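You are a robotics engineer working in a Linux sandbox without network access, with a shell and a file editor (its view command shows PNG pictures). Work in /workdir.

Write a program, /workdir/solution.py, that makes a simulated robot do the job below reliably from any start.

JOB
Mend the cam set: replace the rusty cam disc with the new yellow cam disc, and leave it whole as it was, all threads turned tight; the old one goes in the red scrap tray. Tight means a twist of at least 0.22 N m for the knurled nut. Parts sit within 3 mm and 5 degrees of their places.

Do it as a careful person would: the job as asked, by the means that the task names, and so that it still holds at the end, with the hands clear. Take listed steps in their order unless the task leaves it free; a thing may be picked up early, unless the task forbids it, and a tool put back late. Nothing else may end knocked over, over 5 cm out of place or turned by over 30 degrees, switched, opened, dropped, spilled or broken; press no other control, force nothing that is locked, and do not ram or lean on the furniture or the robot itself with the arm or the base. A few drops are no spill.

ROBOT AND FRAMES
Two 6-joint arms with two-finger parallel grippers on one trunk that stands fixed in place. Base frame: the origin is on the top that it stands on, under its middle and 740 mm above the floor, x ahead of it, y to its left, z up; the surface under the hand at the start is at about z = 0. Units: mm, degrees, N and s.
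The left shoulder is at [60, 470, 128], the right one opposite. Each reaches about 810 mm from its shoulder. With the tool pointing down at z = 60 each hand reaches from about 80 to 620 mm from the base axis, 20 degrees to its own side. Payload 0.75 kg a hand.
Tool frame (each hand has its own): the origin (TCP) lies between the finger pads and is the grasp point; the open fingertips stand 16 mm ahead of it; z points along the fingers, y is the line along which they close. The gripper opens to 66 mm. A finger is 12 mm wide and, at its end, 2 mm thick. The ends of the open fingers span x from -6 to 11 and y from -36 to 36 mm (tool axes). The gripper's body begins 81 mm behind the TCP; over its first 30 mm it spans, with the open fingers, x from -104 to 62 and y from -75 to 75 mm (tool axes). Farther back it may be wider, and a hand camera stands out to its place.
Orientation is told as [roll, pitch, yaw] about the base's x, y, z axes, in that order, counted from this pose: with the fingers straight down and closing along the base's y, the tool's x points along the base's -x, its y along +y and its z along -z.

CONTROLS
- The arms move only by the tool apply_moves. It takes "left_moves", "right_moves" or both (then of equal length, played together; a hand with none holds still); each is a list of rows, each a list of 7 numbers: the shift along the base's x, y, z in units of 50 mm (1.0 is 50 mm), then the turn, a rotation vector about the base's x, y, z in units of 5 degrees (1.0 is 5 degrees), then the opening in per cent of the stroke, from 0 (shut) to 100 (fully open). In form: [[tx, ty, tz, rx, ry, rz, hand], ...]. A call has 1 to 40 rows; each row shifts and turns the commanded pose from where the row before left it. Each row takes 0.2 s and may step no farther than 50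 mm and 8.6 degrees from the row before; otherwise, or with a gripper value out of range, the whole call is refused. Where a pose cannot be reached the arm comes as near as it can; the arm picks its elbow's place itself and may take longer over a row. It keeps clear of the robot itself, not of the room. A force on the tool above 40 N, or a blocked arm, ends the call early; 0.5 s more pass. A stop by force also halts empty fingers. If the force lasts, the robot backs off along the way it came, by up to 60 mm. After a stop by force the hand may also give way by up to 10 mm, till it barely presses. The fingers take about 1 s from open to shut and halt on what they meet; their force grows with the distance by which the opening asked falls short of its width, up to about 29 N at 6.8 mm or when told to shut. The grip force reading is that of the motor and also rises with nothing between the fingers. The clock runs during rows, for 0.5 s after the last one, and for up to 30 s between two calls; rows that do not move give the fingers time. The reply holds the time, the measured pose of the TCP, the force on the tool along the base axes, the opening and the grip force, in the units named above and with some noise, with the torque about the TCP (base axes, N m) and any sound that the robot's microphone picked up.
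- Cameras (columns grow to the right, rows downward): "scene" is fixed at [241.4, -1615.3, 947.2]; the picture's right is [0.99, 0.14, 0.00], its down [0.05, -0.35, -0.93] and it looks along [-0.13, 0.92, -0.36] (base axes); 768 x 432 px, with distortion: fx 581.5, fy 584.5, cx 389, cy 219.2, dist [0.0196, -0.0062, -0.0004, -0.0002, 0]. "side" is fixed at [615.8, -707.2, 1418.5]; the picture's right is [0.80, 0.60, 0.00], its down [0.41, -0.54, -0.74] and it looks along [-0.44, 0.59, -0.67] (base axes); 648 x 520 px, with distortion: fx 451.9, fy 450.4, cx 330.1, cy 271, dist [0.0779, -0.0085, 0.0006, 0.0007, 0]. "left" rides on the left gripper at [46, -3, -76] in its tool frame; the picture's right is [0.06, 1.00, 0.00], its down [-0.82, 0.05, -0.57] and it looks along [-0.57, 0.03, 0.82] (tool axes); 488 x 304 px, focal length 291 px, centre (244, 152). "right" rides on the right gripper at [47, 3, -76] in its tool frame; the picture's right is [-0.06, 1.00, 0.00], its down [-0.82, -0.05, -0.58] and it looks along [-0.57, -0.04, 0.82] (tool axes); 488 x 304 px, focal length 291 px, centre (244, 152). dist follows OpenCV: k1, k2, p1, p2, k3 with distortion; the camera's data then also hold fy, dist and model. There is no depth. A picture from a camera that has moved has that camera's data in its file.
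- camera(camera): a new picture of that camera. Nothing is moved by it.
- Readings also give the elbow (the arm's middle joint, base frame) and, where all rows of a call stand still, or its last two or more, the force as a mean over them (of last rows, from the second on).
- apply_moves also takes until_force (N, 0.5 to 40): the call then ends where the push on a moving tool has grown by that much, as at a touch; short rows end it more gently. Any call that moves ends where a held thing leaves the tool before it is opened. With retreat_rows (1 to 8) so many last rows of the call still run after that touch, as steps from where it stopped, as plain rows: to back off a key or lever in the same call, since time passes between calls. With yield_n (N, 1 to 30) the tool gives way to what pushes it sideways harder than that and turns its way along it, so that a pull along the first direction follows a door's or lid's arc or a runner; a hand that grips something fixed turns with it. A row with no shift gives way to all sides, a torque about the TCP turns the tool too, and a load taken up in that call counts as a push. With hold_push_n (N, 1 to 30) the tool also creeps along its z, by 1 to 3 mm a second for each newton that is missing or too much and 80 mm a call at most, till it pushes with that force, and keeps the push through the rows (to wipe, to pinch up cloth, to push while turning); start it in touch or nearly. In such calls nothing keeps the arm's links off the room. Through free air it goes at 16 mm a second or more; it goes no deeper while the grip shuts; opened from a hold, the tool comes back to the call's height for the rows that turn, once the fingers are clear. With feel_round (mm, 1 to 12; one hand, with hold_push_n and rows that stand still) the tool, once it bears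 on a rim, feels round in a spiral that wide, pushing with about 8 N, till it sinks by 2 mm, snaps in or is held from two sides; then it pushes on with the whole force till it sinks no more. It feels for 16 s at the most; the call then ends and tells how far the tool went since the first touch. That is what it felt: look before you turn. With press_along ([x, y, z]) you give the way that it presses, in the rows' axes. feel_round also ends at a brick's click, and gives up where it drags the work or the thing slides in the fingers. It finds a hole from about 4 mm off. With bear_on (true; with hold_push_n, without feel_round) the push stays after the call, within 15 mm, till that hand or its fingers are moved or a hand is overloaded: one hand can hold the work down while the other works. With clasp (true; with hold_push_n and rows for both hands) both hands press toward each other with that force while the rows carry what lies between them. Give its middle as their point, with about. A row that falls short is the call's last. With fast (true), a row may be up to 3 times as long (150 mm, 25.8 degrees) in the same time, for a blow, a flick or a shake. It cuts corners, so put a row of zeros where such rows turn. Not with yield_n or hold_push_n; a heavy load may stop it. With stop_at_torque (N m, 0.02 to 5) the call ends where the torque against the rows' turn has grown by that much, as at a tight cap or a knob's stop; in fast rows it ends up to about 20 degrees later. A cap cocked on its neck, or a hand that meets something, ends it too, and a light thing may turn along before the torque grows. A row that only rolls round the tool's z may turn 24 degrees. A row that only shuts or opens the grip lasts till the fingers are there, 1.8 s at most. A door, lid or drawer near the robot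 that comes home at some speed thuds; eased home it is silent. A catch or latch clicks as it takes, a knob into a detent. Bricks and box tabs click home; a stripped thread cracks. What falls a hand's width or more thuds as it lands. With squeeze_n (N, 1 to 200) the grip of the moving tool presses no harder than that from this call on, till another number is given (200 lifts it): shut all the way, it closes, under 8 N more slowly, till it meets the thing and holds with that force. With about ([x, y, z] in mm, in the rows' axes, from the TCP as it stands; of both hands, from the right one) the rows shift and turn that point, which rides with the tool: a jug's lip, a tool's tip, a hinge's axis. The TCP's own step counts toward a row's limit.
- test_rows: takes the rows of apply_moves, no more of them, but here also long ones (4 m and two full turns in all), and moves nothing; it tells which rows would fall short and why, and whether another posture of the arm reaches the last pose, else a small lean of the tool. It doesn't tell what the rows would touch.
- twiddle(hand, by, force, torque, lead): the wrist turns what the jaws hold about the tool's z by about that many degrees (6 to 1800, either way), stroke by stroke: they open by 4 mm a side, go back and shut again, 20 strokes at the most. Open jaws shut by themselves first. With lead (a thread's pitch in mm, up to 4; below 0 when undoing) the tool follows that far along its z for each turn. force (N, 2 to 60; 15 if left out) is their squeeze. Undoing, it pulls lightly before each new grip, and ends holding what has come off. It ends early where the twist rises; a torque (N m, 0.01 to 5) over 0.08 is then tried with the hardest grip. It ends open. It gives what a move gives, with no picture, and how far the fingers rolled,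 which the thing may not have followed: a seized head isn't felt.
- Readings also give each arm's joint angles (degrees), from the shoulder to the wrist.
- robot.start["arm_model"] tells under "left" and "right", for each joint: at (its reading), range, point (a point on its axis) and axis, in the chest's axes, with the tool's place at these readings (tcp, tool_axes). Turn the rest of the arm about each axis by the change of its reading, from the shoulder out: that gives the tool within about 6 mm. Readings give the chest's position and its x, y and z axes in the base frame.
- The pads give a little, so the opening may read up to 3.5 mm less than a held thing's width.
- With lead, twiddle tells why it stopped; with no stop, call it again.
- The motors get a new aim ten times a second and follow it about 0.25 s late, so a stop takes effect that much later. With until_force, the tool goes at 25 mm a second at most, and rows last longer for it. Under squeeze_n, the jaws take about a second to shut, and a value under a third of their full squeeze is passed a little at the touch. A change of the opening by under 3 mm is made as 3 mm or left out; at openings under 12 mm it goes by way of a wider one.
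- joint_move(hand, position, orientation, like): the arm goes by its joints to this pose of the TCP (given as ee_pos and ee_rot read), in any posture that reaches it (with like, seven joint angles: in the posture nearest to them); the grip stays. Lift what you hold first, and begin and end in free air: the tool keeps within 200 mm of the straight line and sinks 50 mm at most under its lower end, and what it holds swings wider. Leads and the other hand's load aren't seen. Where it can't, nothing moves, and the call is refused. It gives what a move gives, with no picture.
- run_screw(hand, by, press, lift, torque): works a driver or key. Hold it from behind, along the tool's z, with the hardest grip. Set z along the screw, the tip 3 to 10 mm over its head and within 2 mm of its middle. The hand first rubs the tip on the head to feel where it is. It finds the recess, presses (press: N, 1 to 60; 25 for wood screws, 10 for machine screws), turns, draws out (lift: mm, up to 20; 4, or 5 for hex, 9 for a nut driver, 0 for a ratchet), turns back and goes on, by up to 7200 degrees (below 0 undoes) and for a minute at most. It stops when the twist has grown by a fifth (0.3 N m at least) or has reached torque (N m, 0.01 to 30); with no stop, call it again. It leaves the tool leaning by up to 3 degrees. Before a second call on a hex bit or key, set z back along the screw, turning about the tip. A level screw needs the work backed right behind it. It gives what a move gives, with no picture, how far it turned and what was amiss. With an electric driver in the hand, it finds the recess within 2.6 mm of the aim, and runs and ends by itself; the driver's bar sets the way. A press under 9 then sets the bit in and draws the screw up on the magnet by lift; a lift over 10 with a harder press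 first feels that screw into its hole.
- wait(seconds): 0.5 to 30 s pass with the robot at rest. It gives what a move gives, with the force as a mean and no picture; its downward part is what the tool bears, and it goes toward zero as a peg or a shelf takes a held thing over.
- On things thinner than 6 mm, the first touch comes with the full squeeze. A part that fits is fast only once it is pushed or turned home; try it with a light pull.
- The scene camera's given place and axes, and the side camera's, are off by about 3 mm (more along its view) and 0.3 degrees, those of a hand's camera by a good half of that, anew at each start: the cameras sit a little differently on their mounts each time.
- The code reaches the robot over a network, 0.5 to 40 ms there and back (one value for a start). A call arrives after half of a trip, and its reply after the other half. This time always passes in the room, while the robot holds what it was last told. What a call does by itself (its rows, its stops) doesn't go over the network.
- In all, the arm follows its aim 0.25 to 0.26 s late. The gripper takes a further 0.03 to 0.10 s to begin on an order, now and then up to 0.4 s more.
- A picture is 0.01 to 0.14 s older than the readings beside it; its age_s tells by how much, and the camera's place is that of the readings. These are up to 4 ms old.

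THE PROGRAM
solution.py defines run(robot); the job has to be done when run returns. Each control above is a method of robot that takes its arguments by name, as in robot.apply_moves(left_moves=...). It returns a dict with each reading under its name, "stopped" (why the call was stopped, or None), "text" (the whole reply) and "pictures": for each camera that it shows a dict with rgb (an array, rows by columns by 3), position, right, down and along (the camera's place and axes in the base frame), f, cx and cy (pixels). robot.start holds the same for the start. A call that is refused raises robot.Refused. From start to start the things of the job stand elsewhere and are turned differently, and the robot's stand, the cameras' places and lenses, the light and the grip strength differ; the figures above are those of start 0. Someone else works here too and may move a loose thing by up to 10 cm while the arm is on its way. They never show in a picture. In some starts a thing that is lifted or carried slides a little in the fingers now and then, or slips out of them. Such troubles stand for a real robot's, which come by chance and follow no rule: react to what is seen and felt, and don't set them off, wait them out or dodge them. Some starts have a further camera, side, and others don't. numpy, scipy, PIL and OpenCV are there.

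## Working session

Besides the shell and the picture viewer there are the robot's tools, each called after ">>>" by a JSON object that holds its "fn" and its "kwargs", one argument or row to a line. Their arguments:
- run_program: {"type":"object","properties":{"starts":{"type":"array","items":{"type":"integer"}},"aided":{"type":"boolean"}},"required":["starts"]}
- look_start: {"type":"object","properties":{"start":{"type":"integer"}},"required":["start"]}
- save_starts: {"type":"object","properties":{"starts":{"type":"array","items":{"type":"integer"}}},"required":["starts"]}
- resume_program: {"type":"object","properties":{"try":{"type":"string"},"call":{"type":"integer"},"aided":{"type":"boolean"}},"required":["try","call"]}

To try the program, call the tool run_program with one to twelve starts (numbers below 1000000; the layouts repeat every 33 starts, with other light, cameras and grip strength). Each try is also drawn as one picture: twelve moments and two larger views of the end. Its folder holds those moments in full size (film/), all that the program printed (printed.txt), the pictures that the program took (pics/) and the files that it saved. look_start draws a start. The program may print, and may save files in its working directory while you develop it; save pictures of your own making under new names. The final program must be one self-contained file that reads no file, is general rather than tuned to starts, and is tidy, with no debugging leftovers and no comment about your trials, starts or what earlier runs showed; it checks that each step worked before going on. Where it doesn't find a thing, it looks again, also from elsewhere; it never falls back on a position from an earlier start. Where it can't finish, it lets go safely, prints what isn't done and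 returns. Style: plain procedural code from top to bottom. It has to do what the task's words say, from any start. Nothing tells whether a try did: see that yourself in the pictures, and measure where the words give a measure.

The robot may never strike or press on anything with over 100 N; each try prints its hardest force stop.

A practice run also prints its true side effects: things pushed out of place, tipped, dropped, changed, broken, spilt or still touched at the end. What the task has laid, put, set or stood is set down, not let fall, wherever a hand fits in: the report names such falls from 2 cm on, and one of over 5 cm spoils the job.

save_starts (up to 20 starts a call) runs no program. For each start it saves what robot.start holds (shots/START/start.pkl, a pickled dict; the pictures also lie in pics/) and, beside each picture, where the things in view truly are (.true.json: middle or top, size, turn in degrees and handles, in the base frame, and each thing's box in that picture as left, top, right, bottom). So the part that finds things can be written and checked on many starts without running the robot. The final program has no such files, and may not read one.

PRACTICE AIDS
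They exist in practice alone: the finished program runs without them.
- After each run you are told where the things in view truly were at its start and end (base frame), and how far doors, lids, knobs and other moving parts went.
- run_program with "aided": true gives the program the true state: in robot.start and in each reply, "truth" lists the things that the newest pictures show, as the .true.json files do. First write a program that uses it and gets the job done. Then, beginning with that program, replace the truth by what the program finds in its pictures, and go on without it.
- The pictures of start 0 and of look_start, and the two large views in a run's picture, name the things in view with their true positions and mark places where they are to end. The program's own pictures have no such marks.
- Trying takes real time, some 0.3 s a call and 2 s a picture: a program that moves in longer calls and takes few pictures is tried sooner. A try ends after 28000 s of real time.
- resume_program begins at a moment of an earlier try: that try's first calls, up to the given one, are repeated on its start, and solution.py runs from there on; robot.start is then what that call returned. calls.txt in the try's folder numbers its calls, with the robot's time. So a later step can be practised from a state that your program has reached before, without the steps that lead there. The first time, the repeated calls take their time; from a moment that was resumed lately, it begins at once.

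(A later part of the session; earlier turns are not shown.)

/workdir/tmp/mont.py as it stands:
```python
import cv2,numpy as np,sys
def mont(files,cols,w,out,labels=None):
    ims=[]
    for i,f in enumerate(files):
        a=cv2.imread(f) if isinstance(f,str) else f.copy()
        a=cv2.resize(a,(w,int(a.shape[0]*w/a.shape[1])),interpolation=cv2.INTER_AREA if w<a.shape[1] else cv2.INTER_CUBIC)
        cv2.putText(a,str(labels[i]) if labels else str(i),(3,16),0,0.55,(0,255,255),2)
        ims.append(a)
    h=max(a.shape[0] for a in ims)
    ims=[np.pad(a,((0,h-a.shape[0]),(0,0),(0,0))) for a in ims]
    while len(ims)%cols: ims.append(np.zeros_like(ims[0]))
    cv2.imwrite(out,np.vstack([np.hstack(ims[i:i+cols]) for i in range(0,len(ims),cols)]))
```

View /workdir/tmp/m0.png

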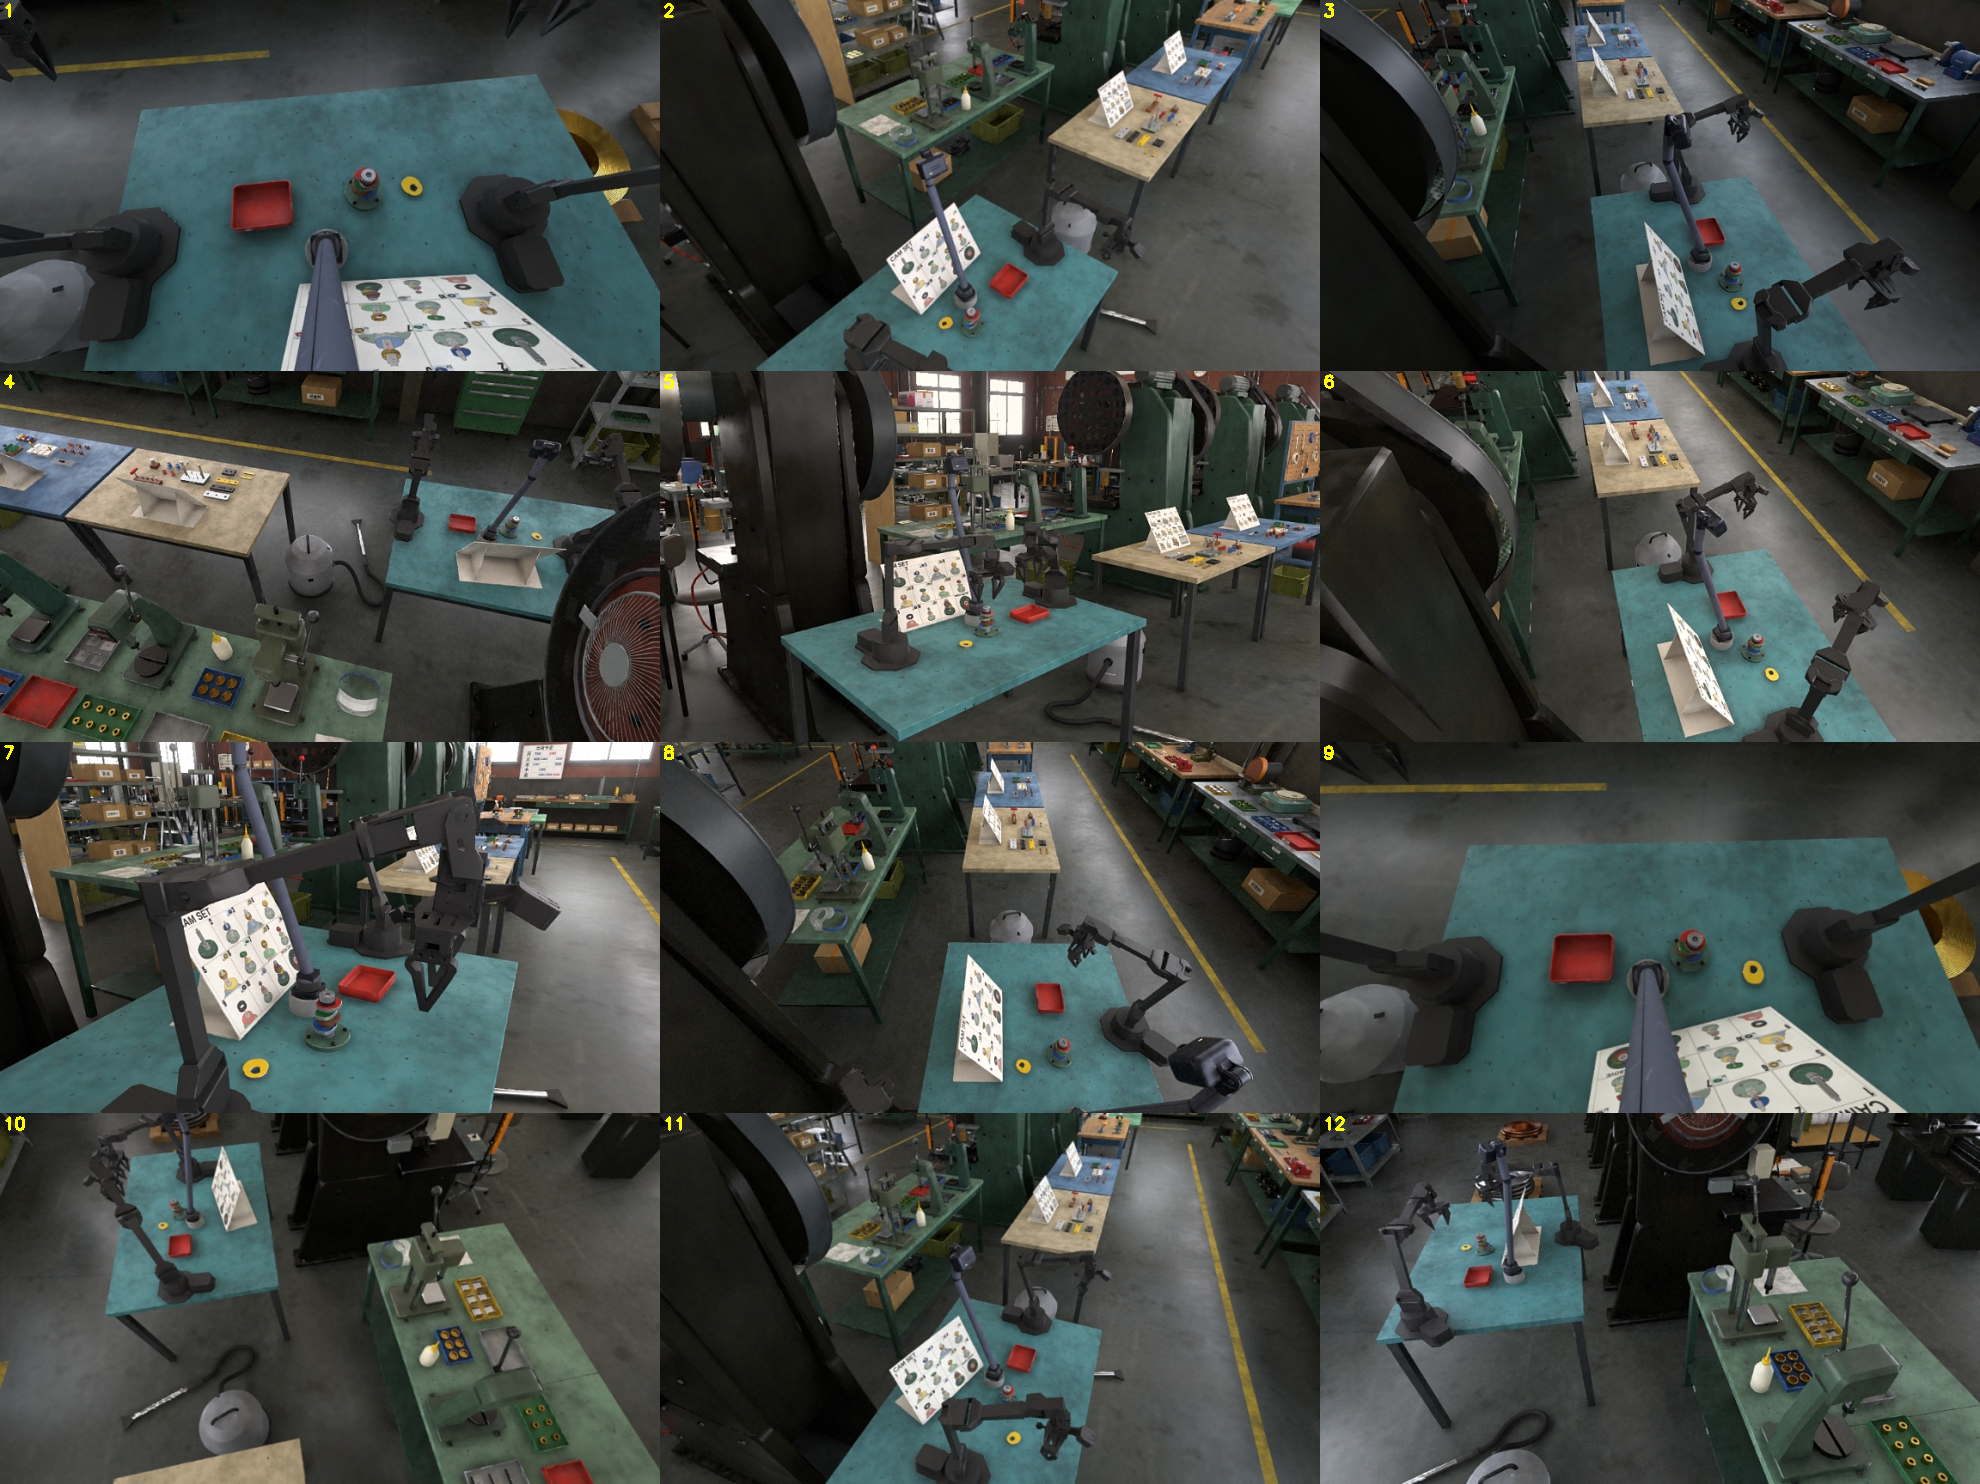

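View /workdir/tmp/m1.png

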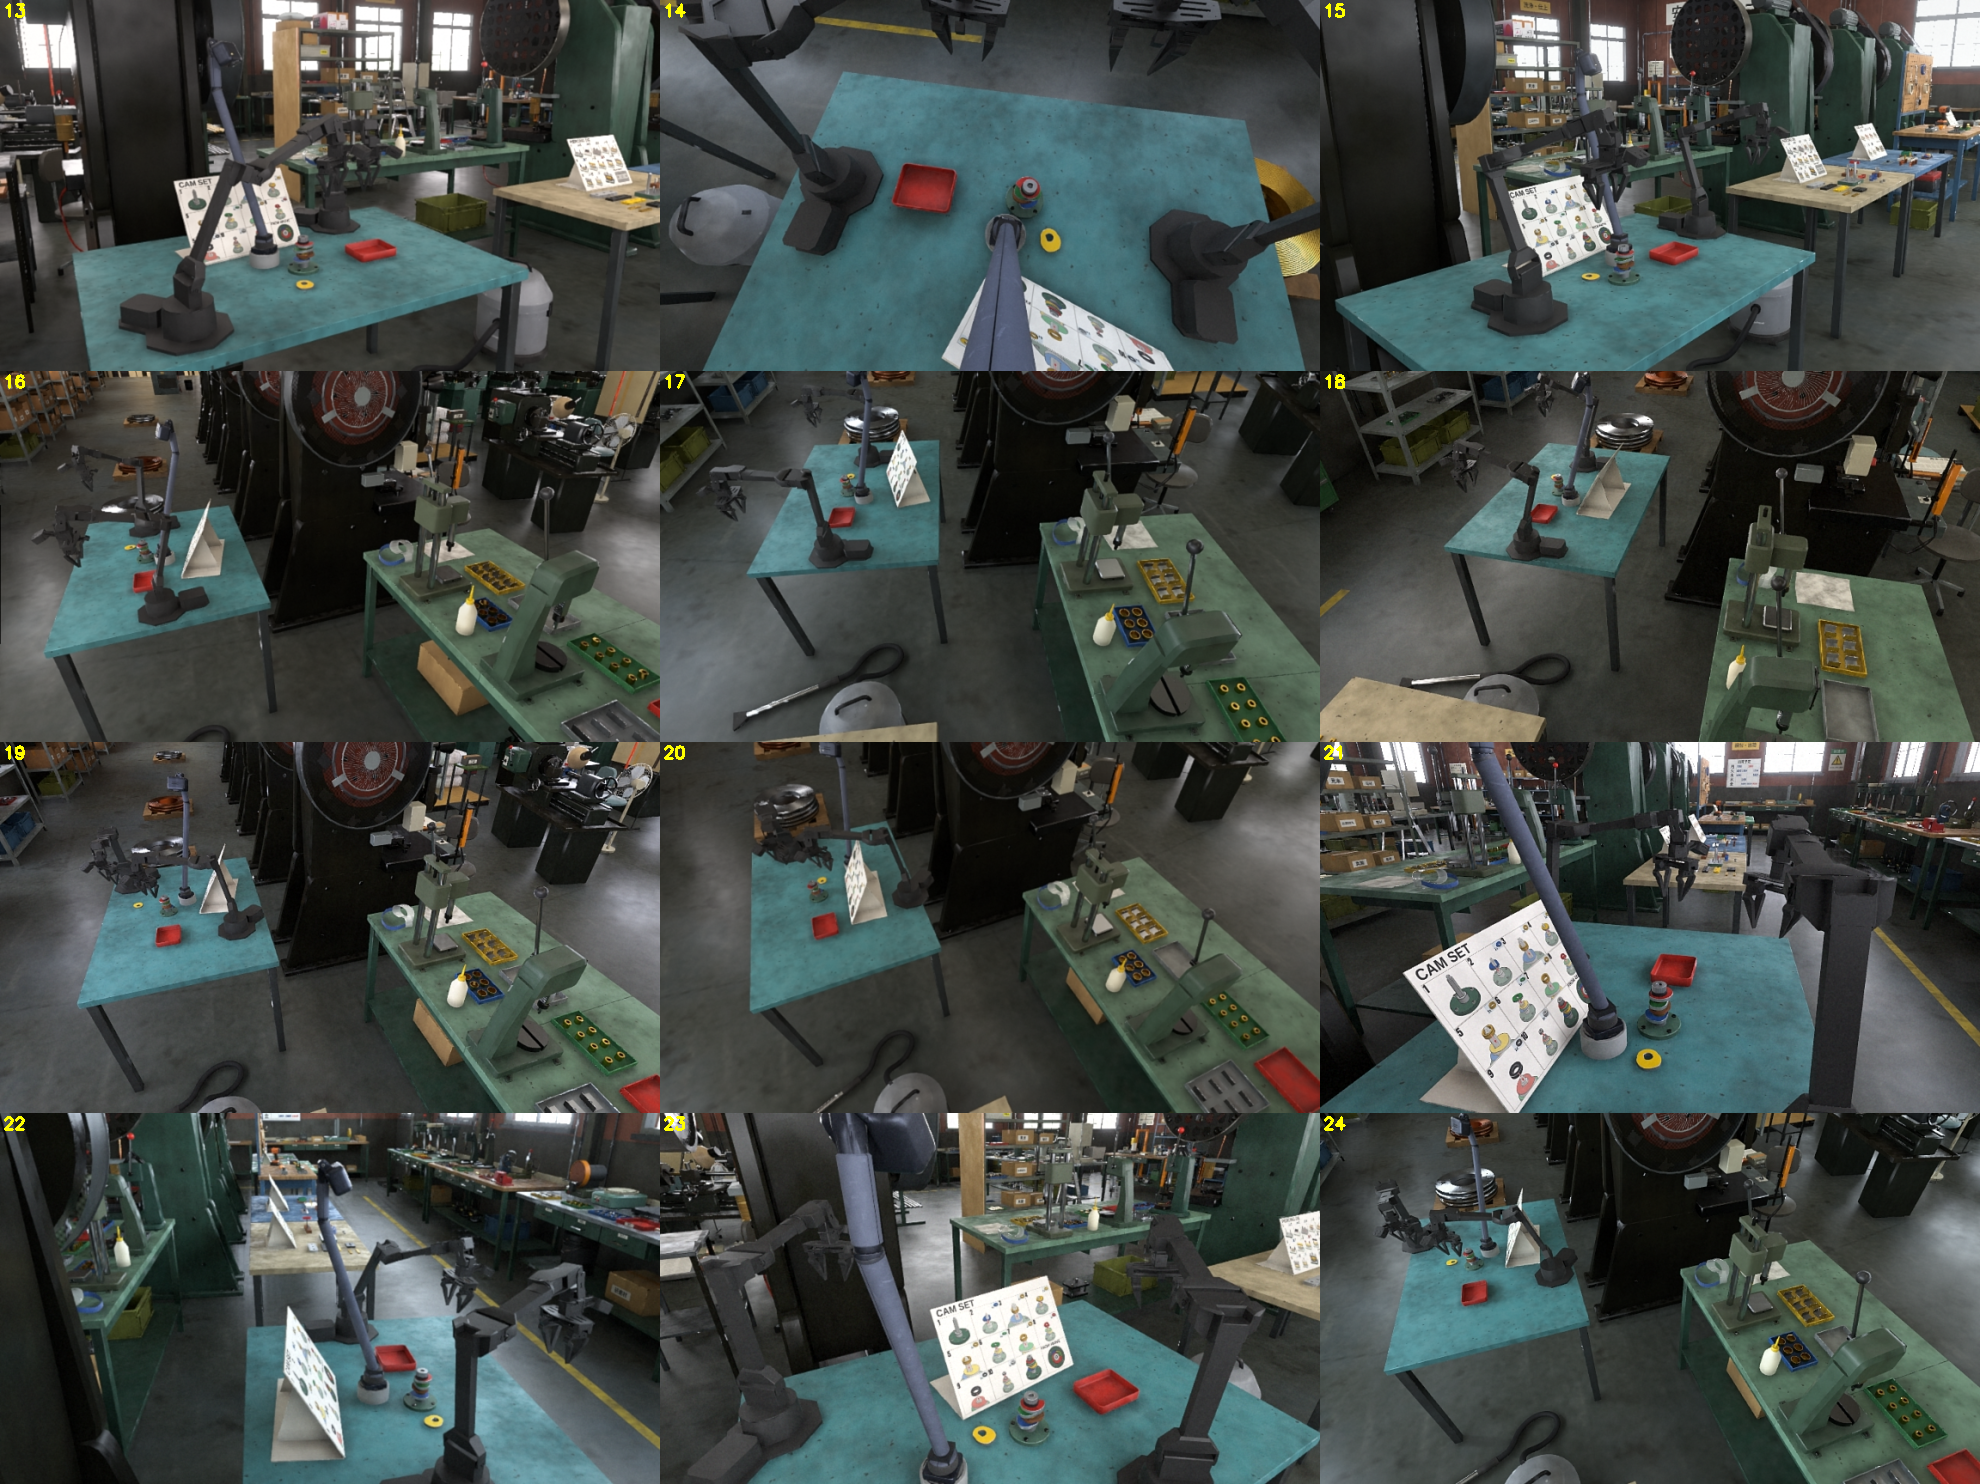

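View /workdir/tmp/m2.png

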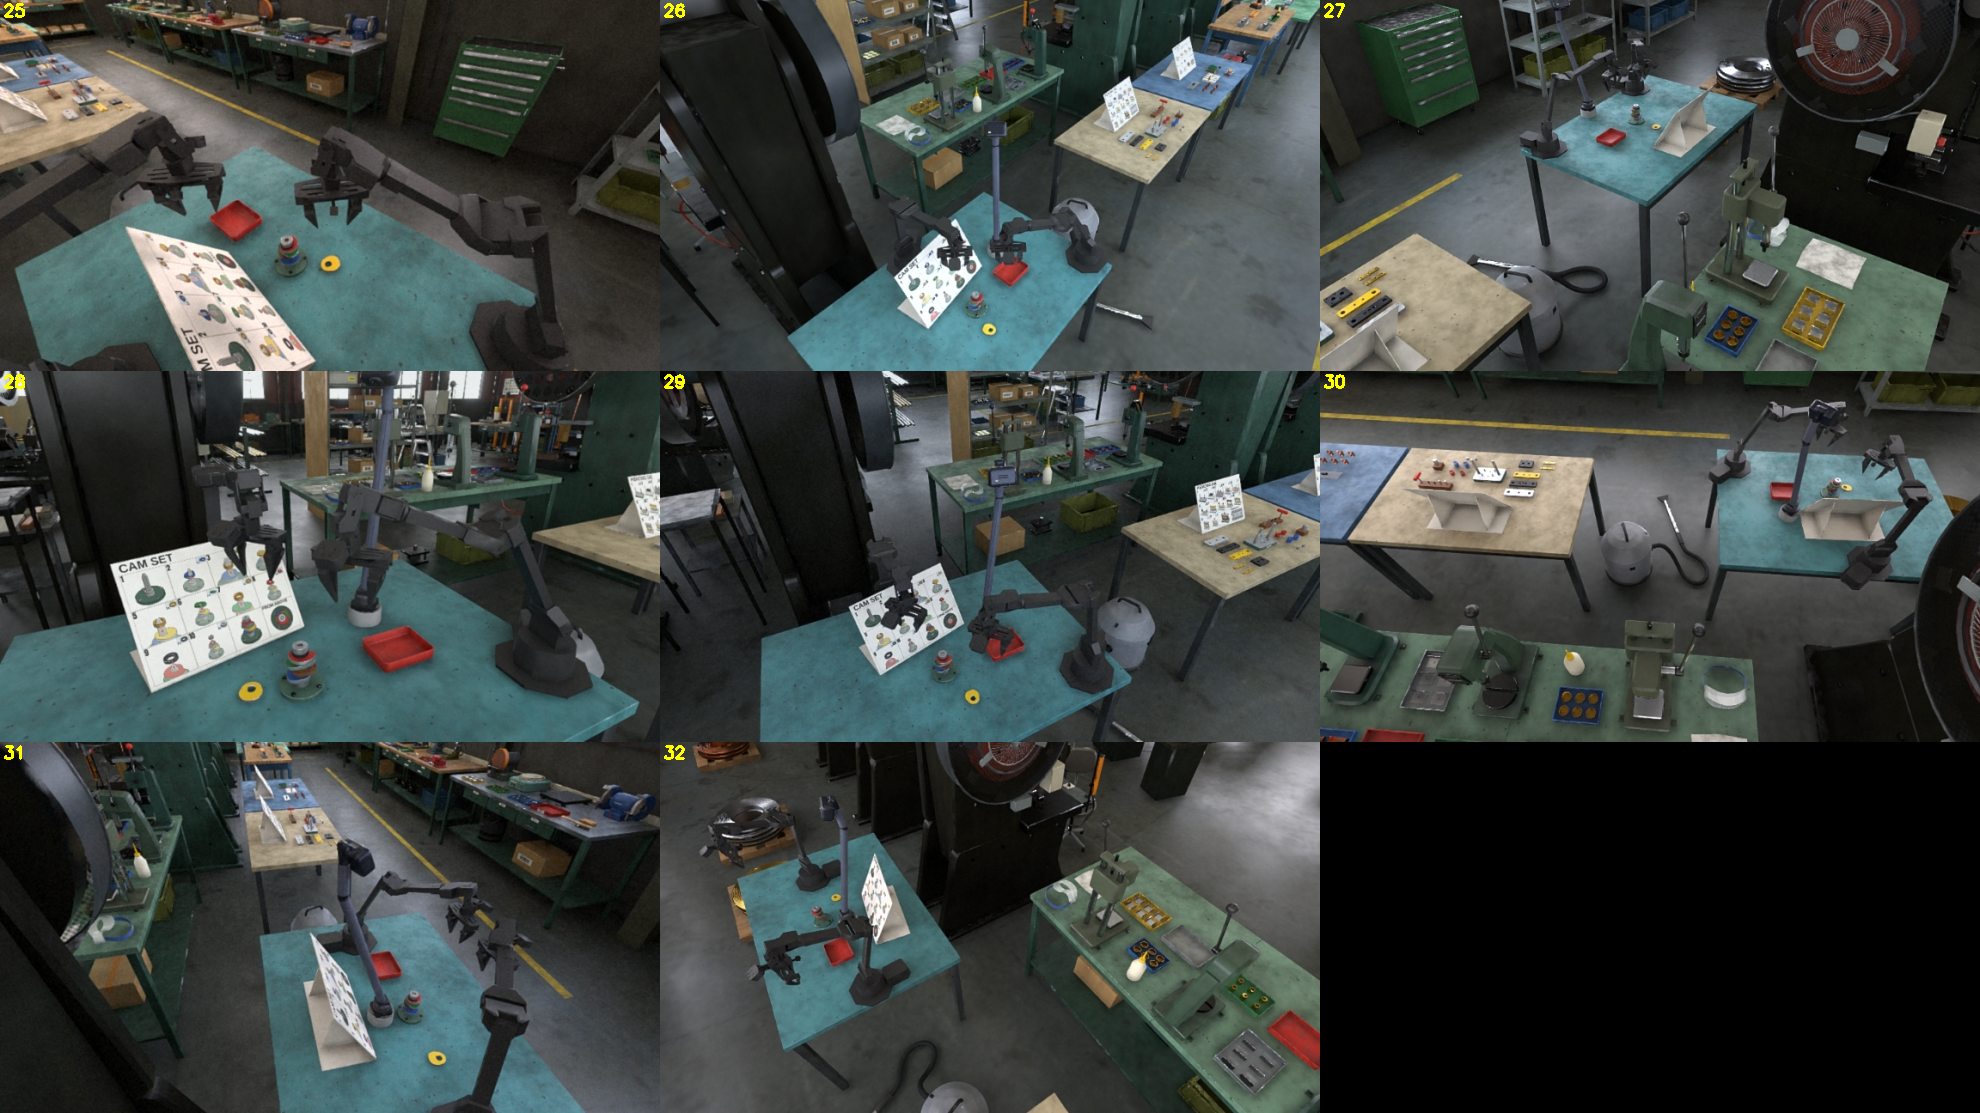

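```bash
cd /workdir; python3 -c "
import cv2,numpy as np
a=cv2.imread('shots/28/pics/000_scene.png')[180:400,115:415]
b=cv2.imread('shots/21/pics/000_scene.png')[180:400,140:440]
cv2.imwrite('tmp/a.png',cv2.resize(np.hstack([a,b]),None,fx=3.2,fy=3.2,interpolation=cv2.INTER_CUBIC))
import pickle
for s in range(33):
    d=pickle.load(open(f'shots/{s}/start.pkl','rb'))
    m=d['arm_model']
    print(s,m['left']['point'][1],m['right']['point'][1],d['left_joint angles'],d['right_joint angles'],d['pictures']['right']['f'],d['pictures']['right']['rgb'].shape, 'dist' in d['pictures']['right'])
"
```

```text
0 [60.0, 470.0, 0.0] [60.0, -470.0, 0.0] [0.1, -3.6, 0.0, 89.0, -0.1, 95.9, 0.1] [15.8, -22.4, 0.0, 105.7, 0.0, 97.8, 15.7] 291.0 (304, 488, 3) False
1 [60.0, 470.0, 0.0] [60.0, -470.0, 0.0] [0.3, -19.1, 0.0, 91.2, 0.0, 109.0, 0.1] [14.1, -14.8, 0.0, 85.6, -0.1, 110.4, 14.0] 291.0 (304, 488, 3) False
2 [60.0, 470.0, 0.0] [60.0, -470.0, 0.0] [0.4, -3.6, 0.0, 89.1, -0.1, 95.8, 0.2] [15.7, 2.0, 0.0, 81.1, 0.0, 98.1, 15.5] 291.0 (304, 488, 3) False
3 [60.0, 470.0, 0.0] [60.0, -470.0, 0.0] [0.2, -19.1, 0.0, 91.1, -0.1, 108.9, 0.0] [5.5, -14.9, 0.0, 82.9, 0.1, 113.2, 5.6] 291.0 (304, 488, 3) False
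4 [60.0, 470.0, 0.0] [60.0, -470.0, 0.0] [0.1, -19.0, 0.0, 91.2, 0.0, 109.0, -0.4] [18.2, -19.0, 0.0, 82.4, -0.1, 117.5, 18.1] 291.0 (304, 488, 3) False
5 [60.0, 470.0, 0.0] [60.0, -470.0, 0.0] [62.3, 32.5, 0.0, 35.8, 0.1, 113.0, 61.8] [39.0, 1.1, 0.0, 82.2, 0.1, 97.9, 38.7] 291.0 (304, 488, 3) False
6 [60.0, 470.0, 0.0] [60.0, -470.0, 0.0] [0.0, -19.1, 0.0, 91.2, -0.1, 109.0, 0.2] [36.1, -9.4, 0.0, 76.1, -0.1, 114.6, 35.8] 291.0 (304, 488, 3) False
7 [60.0, 470.0, 0.0] [60.0, -470.0, 0.0] [-0.2, -19.7, 0.0, 93.8, 0.1, 107.0, -0.3] [14.5, -6.7, 0.0, 80.0, 0.0, 107.8, 14.4] 291.0 (304, 488, 3) False
8 [60.0, 470.0, 0.0] [60.0, -470.0, 0.0] [0.3, -2.7, 0.0, 82.4, -0.1, 101.6, 0.2] [13.2, -15.5, 0.0, 94.4, 0.0, 102.2, 13.1] 291.0 (304, 488, 3) False
9 [60.0, 470.0, 0.0] [60.0, -470.0, 0.0] [0.2, -2.5, 0.0, 81.0, -0.1, 102.7, -0.3] [4.7, -3.9, 0.0, 81.2, 0.0, 103.8, 4.6] 291.0 (304, 488, 3) False
10 [60.0, 470.0, 0.0] [60.0, -470.0, 0.0] [61.3, 27.4, 0.0, 39.2, 0.1, 114.8, 61.0] [50.3, 7.6, 0.0, 74.0, 0.0, 99.6, 50.0] 291.0 (304, 488, 3) False
11 [60.0, 470.0, 0.0] [60.0, -470.0, 0.0] [-0.3, -19.8, 0.0, 94.4, 0.1, 106.4, -0.4] [13.0, -6.5, 0.0, 80.4, 0.1, 107.3, 12.9] 291.0 (304, 488, 3) False
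12 [60.0, 470.0, 0.0] [60.0, -470.0, 0.0] [51.7, 16.7, 0.0, 61.2, 0.0, 103.3, 51.4] [49.7, 3.0, 0.0, 80.0, 0.1, 98.3, 49.2] 291.0 (304, 488, 3) False
13 [60.0, 470.0, 0.0] [60.0, -470.0, 0.0] [49.6, 2.6, 0.0, 80.3, 0.1, 98.3, 49.2] [61.3, 27.5, 0.0, 37.0, 0.1, 116.8, 60.8] 291.0 (304, 488, 3) False
14 [60.0, 470.0, 0.0] [60.0, -470.0, 0.0] [50.9, 12.2, 0.0, 67.8, 0.1, 101.4, 50.6] [50.4, 9.7, 0.0, 65.6, 0.0, 106.0, 50.1] 291.0 (304, 488, 3) False
15 [60.0, 470.0, 0.0] [60.0, -470.0, 0.0] [-0.4, -19.0, 0.0, 91.1, 0.1, 109.0, -0.5] [14.7, -18.2, 0.0, 87.3, -0.1, 112.0, 14.6] 291.0 (304, 488, 3) False
16 [60.0, 470.0, 0.0] [60.0, -470.0, 0.0] [-0.3, -19.1, 0.0, 91.2, 0.0, 109.0, -0.3] [35.5, -12.3, 0.0, 76.4, 0.0, 116.9, 35.4] 291.0 (304, 488, 3) False
17 [60.0, 470.0, 0.0] [60.0, -470.0, 0.0] [0.2, -3.6, 0.0, 89.1, -0.1, 95.9, 0.2] [-1.1, -14.8, 0.0, 99.2, -0.1, 96.7, -1.4] 291.0 (304, 488, 3) False
18 [60.0, 470.0, 0.0] [60.0, -470.0, 0.0] [0.4, -19.1, 0.0, 91.2, -0.1, 109.0, 0.3] [35.1, -19.3, 0.0, 78.2, 0.1, 122.1, 35.1] 291.0 (304, 488, 3) False
19 [60.0, 470.0, 0.0] [60.0, -470.0, 0.0] [50.3, 8.2, 0.0, 73.2, 0.1, 99.8, 49.9] [51.7, 16.1, 0.0, 62.3, 0.0, 102.9, 51.2] 291.0 (304, 488, 3) False
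20 [60.0, 470.0, 0.0] [60.0, -470.0, 0.0] [50.0, 6.7, 0.0, 69.0, 0.0, 105.5, 49.6] [52.7, 22.1, 0.0, 53.1, 0.2, 106.1, 52.3] 291.0 (304, 488, 3) False
21 [60.0, 470.0, 0.0] [60.0, -470.0, 0.0] [50.1, 8.0, 0.0, 73.5, 0.1, 99.7, 50.0] [50.9, 11.7, 0.0, 68.5, 0.1, 101.1, 50.6] 291.0 (304, 488, 3) False
22 [60.0, 470.0, 0.0] [60.0, -470.0, 0.0] [61.9, 29.3, 0.0, 41.5, 0.1, 110.7, 61.5] [20.0, -7.6, 0.0, 85.4, 0.0, 103.3, 19.9] 291.0 (304, 488, 3) False
23 [60.0, 470.0, 0.0] [60.0, -470.0, 0.0] [-0.3, -2.5, 0.0, 81.1, 0.1, 102.7, -0.3] [4.9, -2.9, 0.0, 80.4, 0.1, 103.8, 4.8] 291.0 (304, 488, 3) False
24 [60.0, 470.0, 0.0] [60.0, -470.0, 0.0] [51.6, 16.5, 0.0, 61.6, 0.1, 103.3, 51.4] [51.3, 13.5, 0.0, 65.9, 0.1, 101.8, 50.9] 291.0 (304, 488, 3) False
25 [60.0, 470.0, 0.0] [60.0, -470.0, 0.0] [38.4, -1.0, 0.0, 80.9, -0.1, 101.4, 38.1] [62.2, 30.5, 0.0, 39.3, 0.1, 111.6, 61.6] 291.0 (304, 488, 3) False
26 [60.0, 470.0, 0.0] [60.0, -470.0, 0.0] [62.0, 29.5, 0.0, 41.0, 0.1, 110.9, 61.5] [49.7, 2.8, 0.0, 80.2, -0.1, 98.3, 49.2] 291.0 (304, 488, 3) False
27 [60.0, 470.0, 0.0] [60.0, -470.0, 0.0] [51.3, 14.8, 0.0, 64.1, 0.0, 102.3, 51.0] [60.6, 17.7, 0.0, 54.8, 0.1, 108.7, 60.1] 291.0 (304, 488, 3) False
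28 [60.0, 470.0, 0.0] [60.0, -470.0, 0.0] [54.0, 32.4, 0.0, 36.1, 0.0, 113.0, 53.7] [50.6, 9.1, 0.0, 72.0, -0.1, 100.1, 50.1] 291.0 (304, 488, 3) False
29 [60.0, 470.0, 0.0] [60.0, -470.0, 0.0] [50.2, 8.3, 0.0, 73.2, 0.1, 99.9, 49.9] [51.0, 12.1, 0.0, 67.8, 0.0, 101.5, 51.2] 291.0 (304, 488, 3) False
30 [60.0, 470.0, 0.0] [60.0, -470.0, 0.0] [52.2, 20.4, 0.0, 55.6, 0.1, 105.3, 51.9] [49.8, 3.6, 0.0, 79.2, 0.0, 98.5, 49.9] 291.0 (304, 488, 3) False
31 [60.0, 470.0, 0.0] [60.0, -470.0, 0.0] [53.1, 25.5, 0.0, 47.7, 0.0, 108.2, 52.8] [52.0, 17.5, 0.0, 60.1, 0.0, 103.6, 51.6] 291.0 (304, 488, 3) False
32 [60.0, 470.0, 0.0] [60.0, -470.0, 0.0] [0.1, -19.1, 0.0, 91.2, 0.0, 109.0, -0.3] [16.8, -9.1, 0.0, 79.8, -0.1, 110.5, 16.8] 291.0 (304, 488, 3) False
```

View /workdir/tmp/a.png

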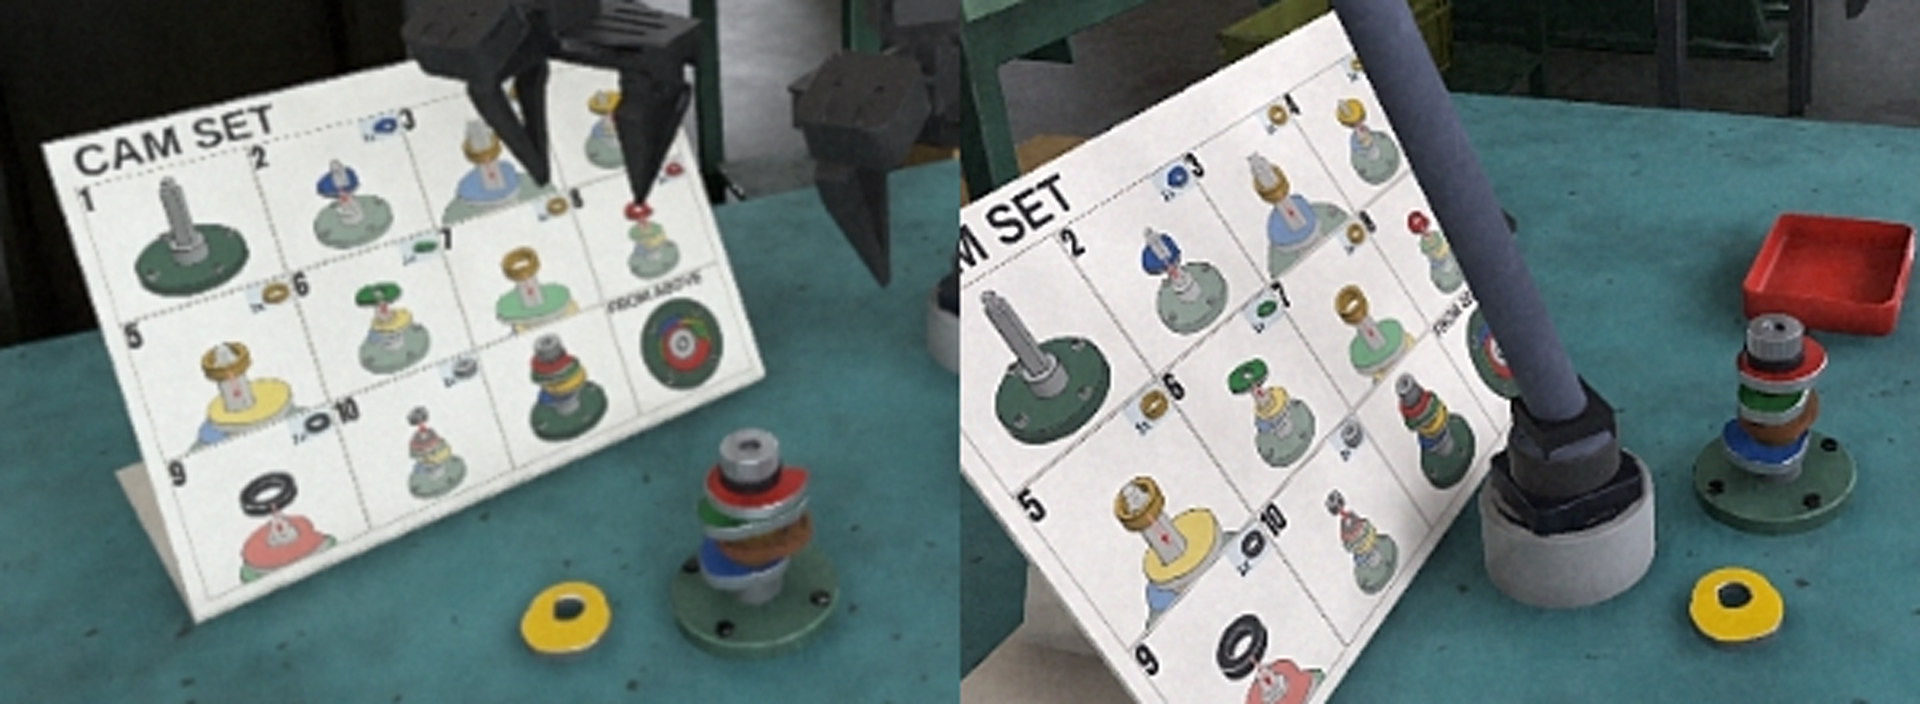

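```bash
cd /workdir
cat > solution.py <<'E'
import numpy as np, os, sys, pickle
from scipy.spatial.transform import Rotation as Rot
R0=np.diag([-1.,1,-1])
def rot(rpy): return Rot.from_euler('xyz',rpy,degrees=True).as_matrix()@R0
def run(robot):
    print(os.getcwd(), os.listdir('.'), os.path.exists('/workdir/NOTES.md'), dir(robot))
    s=robot.start
    print(s.keys())
    log=[]
    cp=np.array(s['right_ee_pos']); cR=rot(s['right_ee_rot'])
    def go(p,rpy,op=100):
        nonlocal cp,cR
        R=rot(rpy); d=np.array(p)-cp; w=Rot.from_matrix(R@cR.T).as_rotvec(degrees=True)
        n=int(max(np.linalg.norm(d)/30,np.linalg.norm(w)/7))+1
        rows=[list(d/n/50)+list(w/n/5)+[op]]*n
        r=robot.apply_moves(right_moves=rows)
        cp=np.array(p,float); cR=R
        print('cmd',p,rpy,'->',r['time'],r['right_ee_pos'],r['right_ee_rot'],r['right_contact_force'],r['right_joint angles'],r['stopped'],list(r['pictures']))
        log.append(r)
        return r
    r=go([95,-140,260],[0,0,85])
    print(r['text'])
    r=robot.camera(camera='right'); print(r['text']); print(r.keys()); log.append(r)
    for p,o in [([95,-114,200],[0,0,85]),([95,-114,160],[0,0,85]),([95,-114,140],[0,0,85]),([95,-114,140],[0,0,0]),([95,-114,140],[0,0,-90]),([171,-232,140],[0,0,-45]),([171,-232,60],[0,0,-45]),([171,-232,30],[0,0,-45])]:
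        go(p,o)
        r=robot.camera(camera='right'); log.append(r)
    print(r['truth'])
    pickle.dump(log,open('log.pkl','wb'))
E
```

```text
(no output)
```

>>> {"fn": "run_program", "kwargs": {
  "starts": [0],
  "aided": true
}}

```text
start 0: the program ran to its end; ended at 16 s after 18 calls; force stops 0; side effects: none; picture: runs/003_start0/film.png
truly, at the start (base frame, mm): blue cam disc middle [89.0, -119.0, 34.0], turned 85.0 degrees; yellow cam disc middle [171.0, -232.0, 4.0], turned -44.0 degrees; green cam disc middle [95.0, -114.0, 70.0], turned 85.0 degrees; red cam disc middle [99.0, -112.0, 88.0], turned 85.0 degrees; thrust collar middle [95.0, -114.0, 96.0], turned 85.0 degrees; knurled nut middle [95.0, -114.0, 107.0], turned 85.0 degrees; rusty cam disc middle [95.0, -108.0, 52.0], turned 85.0 degrees; scrap top [110.0, 155.0, 4.0], turned 85.0 degrees
truly, at the end (base frame, mm): blue cam disc middle [89.0, -119.0, 34.0], turned 85.0 degrees; yellow cam disc middle [171.0, -232.0, 4.0], turned -44.0 degrees; green cam disc middle [95.0, -114.0, 70.0], turned 85.0 degrees; red cam disc middle [99.0, -112.0, 88.0], turned 85.0 degrees; thrust collar middle [95.0, -114.0, 96.0], turned 85.0 degrees; knurled nut middle [95.0, -114.0, 107.0], turned 85.0 degrees; rusty cam disc middle [95.0, -108.0, 52.0], turned 85.0 degrees; scrap top [110.0, 155.0, 4.0], turned 85.0 degrees; red scrap tray middle [110.0, 155.0, 15.0], turned 85.0 degrees; leaflet middle [-234.0, -114.0, 133.0], turned 93.0 degrees
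] [0, 0, 85] -> 4.3 [96.8, -111.9, 200.7] [0.2, -0.2, 84.7] [1.0, 0.2, 2.3] [84.0, 0.2, 0.0, 95.0, 0.2, 84.7, -0.7] None []
cmd [95, -114, 160] [0, 0, 85] -> 5.2 [96.6, -112.1, 161.6] [0.2, -0.2, 84.7] [-0.1, -0.4, 2.9] [84.1, 1.3, 0.0, 101.3, 0.2, 77.3, -0.7] None []
cmd [95, -114, 140] [0, 0, 85] -> 6.0 [96.5, -112.1, 140.9] [0.2, -0.2, 84.7] [-0.4, 0.6, 2.2] [84.1, 2.3, 0.0, 104.2, 0.2, 73.4, -0.7] None []
cmd [95, -114, 140] [0, 0, 0] -> 9.1 [97.8, -116.3, 137.4] [-0.8, -0.9, 0.1] [0.5, -1.7, 0.2] [84.4, 2.3, 0.0, 104.9, -0.9, 73.6, 84.6] None []
cmd [95, -114, 140] [0, 0, -90] -> 12.2 [94.6, -117.3, 138.0] [0.2, -1.9, -89.2] [-0.3, -5.0, -1.0] [84.6, 2.7, 0.0, 104.2, -0.4, 74.9, 173.9] None []
cmd [171, -232, 140] [0, 0, -45] -> 14.1 [168.6, -229.2, 137.4] [-0.9, -1.5, -45.2] [1.2, 4.4, 0.4] [66.4, -14.1, 0.0, 122.8, -1.0, 72.6, 111.9] None []
cmd [171, -232, 60] [0, 0, -45] -> 15.3 [170.6, -230.7, 63.2] [-0.3, -1.0, -45.0] [-1.0, 0.2, 1.6] [65.8, -7.7, 0.0, 132.3, -1.0, 56.0, 111.4] None []
cmd [171, -232, 30] [0, 0, -45] -> 16.2 [170.9, -230.4, 33.5] [-0.3, -1.0, -44.9] [-0.2, -0.1, 2.7] [65.8, -3.6, 0.0, 134.9, -1.1, 49.3, 111.3] None []
[{'name': 'blue cam disc', 'centre': [89.0, -119.0, 34.0], 'size': [55.0, 55.0, 8.0], 'yaw': 85.0, 'tilt': 0, 'foot_top_z': [30.0, 38.0]}, {'name': 'yellow cam disc', 'centre': [171.0, -232.0, 4.0], 'size': [59.0, 51.0, 8.0], 'yaw': -44.0, 'tilt': 0, 'foot_top_z': [0.0, 8.0]}, {'name': 'green cam disc', 'centre': [95.0, -114.0, 70.0], 'size': [66.0, 44.0, 8.0], 'yaw': 85.0, 'tilt': 0, 'foot_top_z': [66.0, 74.0]}, {'name': 'red cam disc', 'centre': [99.0, -112.0, 88.0], 'size': [60.0, 54.0, 8.0], 'yaw': 85.0, 'tilt': 0, 'foot_top_z': [84.0, 92.0]}, {'name': 'thrust collar', 'centre': [95.0, -114.0, 96.0], 'size': [38.0, 38.0, 8.0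], 'yaw': 85.0, 'tilt': 0, 'foot_top_z': [92.0, 100.0]}, {'name': 'knurled nut', 'centre': [95.0, -114.0, 107.0], 'size': [34.0, 34.0, 14.0], 'yaw': 85.0, 'tilt': 0, 'foot_top_z': [100.0, 114.0]}, {'name': 'rusty cam disc', 'centre': [95.0, -108.0, 52.0], 'size': [59.0, 51.0, 8.0], 'yaw': 85.0, 'tilt': 0, 'foot_top_z': [48.0, 56.0]}, {'name': 'scrap', 'top': [110.0, 155.0, 4.0], 'size': [144.0, 114.0], 'yaw': 85.0}, {'name': 'red scrap tray', 'centre': [110.0, 155.0, 15.0], 'size': [150.0, 120.0, 30.0], 'yaw': 85.0, 'tilt': 0, 'foot_top_z': [0.0, 30.0]}, {'name': 'leaflet', 'centre': [-234.0, -114.0, 133.0], 'size': [420.0, 193.0, 265.0], 'yaw': 93.0, 'tilt': 0, 'foot_top_z': [0.0, 265.0]}]
```

```bash
cd /workdir; ls runs/003_start0 runs/003_start0/pics; head -c 2600 runs/003_start0/printed.txt; echo; cat runs/003_start0/calls.txt | head -5; python3 -c "
import sys,glob; sys.path.insert(0,'tmp')
from mont import *
mont(sorted(glob.glob('runs/003_start0/pics/*right.png'))[-9:],3,660,'tmp/a.png')
"
```

```text
runs/003_start0:
calls.txt
film
film.png
log.pkl
pics
printed.txt
solution.py

runs/003_start0/pics:
000_left.json
000_left.png
000_right.json
000_right.png
000_scene.json
000_scene.png
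000_side.json
000_side.png
002_right.json
002_right.png
004_right.json
004_right.png
007_right.json
007_right.png
009_right.json
009_right.png
011_right.json
011_right.png
014_right.json
014_right.png
016_right.json
016_right.png
018_right.json
018_right.png
020_right.json
020_right.png
/workdir/runs/003_start0 ['.link', 'solution.py', 'printed.txt', 'pics'] True ['Refused', '__class__', '__copy__', '__deepcopy__', '__delattr__', '__dict__', '__dir__', '__doc__', '__eq__', '__firstlineno__', '__format__', '__ge__', '__getattr__', '__getattribute__', '__getstate__', '__gt__', '__hash__', '__init__', '__init_subclass__', '__le__', '__lt__', '__module__', '__ne__', '__new__', '__reduce__', '__reduce_ex__', '__repr__', '__setattr__', '__sizeof__', '__static_attributes__', '__str__', '__subclasshook__', '__weakref__', '_answer', '_n', 'start']
dict_keys(['stopped', 'text', 'time', 'left_ee_pos', 'left_ee_rot', 'left_contact_force', 'left_moment', 'left_opening', 'left_grip_force', 'left_joint angles', 'left_elbow', 'right_ee_pos', 'right_ee_rot', 'right_contact_force', 'right_moment', 'right_opening', 'right_grip_force', 'right_joint angles', 'right_elbow', 'chest position', 'chest axes', 'truth', 'pictures', 'arm_model'])
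cmd [95, -140, 260] [0, 0, 85] -> 3.2 [96.6, -141.8, 258.4] [0.3, 0.3, 84.2] [-0.4, -4.7, -2.8] [83.4, -5.1, 0.0, 90.1, 0.3, 95.3, -0.7] None []
time: 3.2
left_ee_pos: [395.1, 469.9, 255.8]
left_ee_rot: [0.2, 1.2, 0.1]
left_contact_force: [0.8, 0.5, -0.6]
left_moment: [-0.03, -0.09, -0.02]
left_opening: 66.0
left_grip_force: 0.1
left_joint angles: [0.1, -3.6, 0.0, 89.0, -0.2, 95.9, 0.1]
left_elbow: [101.0, 470.1, 430.9]
right_ee_pos: [96.6, -141.8, 258.4]
right_ee_rot: [0.3, 0.3, 84.2]
right_contact_force: [-0.4, -4.7, -2.8]
right_moment: [0.07, 0.01, -0.06]
right_opening: 66.0
right_grip_force: 0.0
right_joint angles: [83.4, -5.1, 0.0, 90.1, 0.3, 95.3, -0.7]
right_elbow: [64.0, -438.0, 432.2]
right joints allow a turn about the tool's z of: [170.0, -170.0]
chest position: [-0.1, 0.1, 128.1]
chest axes: [[1.0, 0.0, 0.0], [0.0, 1.0, 0.0], [0.0, 0.0, 1.0]]
taken
dict_keys(['stopped', 'text', 'taken', 'truth', 'pictures'])
cmd [95, -114, 200] [0, 0, 85] -> 4.3 [96.8, -111.9, 200.7] [0.2, -0.2, 84.7] [1.0, 0.2, 2.3] [84.0, 0.2, 0.0, 95.0, 0.2, 84.7, -0.7] None []
cmd [95, -114, 160] [0, 0, 85] -> 5.2 [96.6, -112.1, 161.6] [0.2, -0.2, 84.7] [-0.1, -0.4, 2.9] [84.1, 1.3, 0.0, 101.3, 0.2, 77.3, -0.7] None []
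cmd [95, -114, 140] [0, 0, 85] -> 6.0 [96.5, -112.1, 140.9] [0.2, -0.2, 84.7] [-0.4, 0.6, 2.2] [84.1, 2.3, 0.0, 104.2, 0.2, 73.4, -0.7] None []
cmd [95, -114, 140] [0, 0, 0] -> 9.1 [97.8, -116.3, 137.4] [-0.8, -0.9, 0.1] [0.5, -1.7, 0.2] [84.4, 2.3, 0.0, 104.9, -0.9, 73.6, 84.6] None []
cmd [95, -114, 140] [0, 0, -90] -> 12.2 [94.6, -117.3, 138.0] [0.2, -1.9, -89.2] [-0.3, -5.0, -1.0] [84.6, 2.7, 0.0, 104.2, -0.4, 74.9, 173.9
1 3.2 s apply_moves
2 3.2 s camera
3 4.3 s apply_moves
4 4.3 s camera
5 5.2 s apply_moves
```

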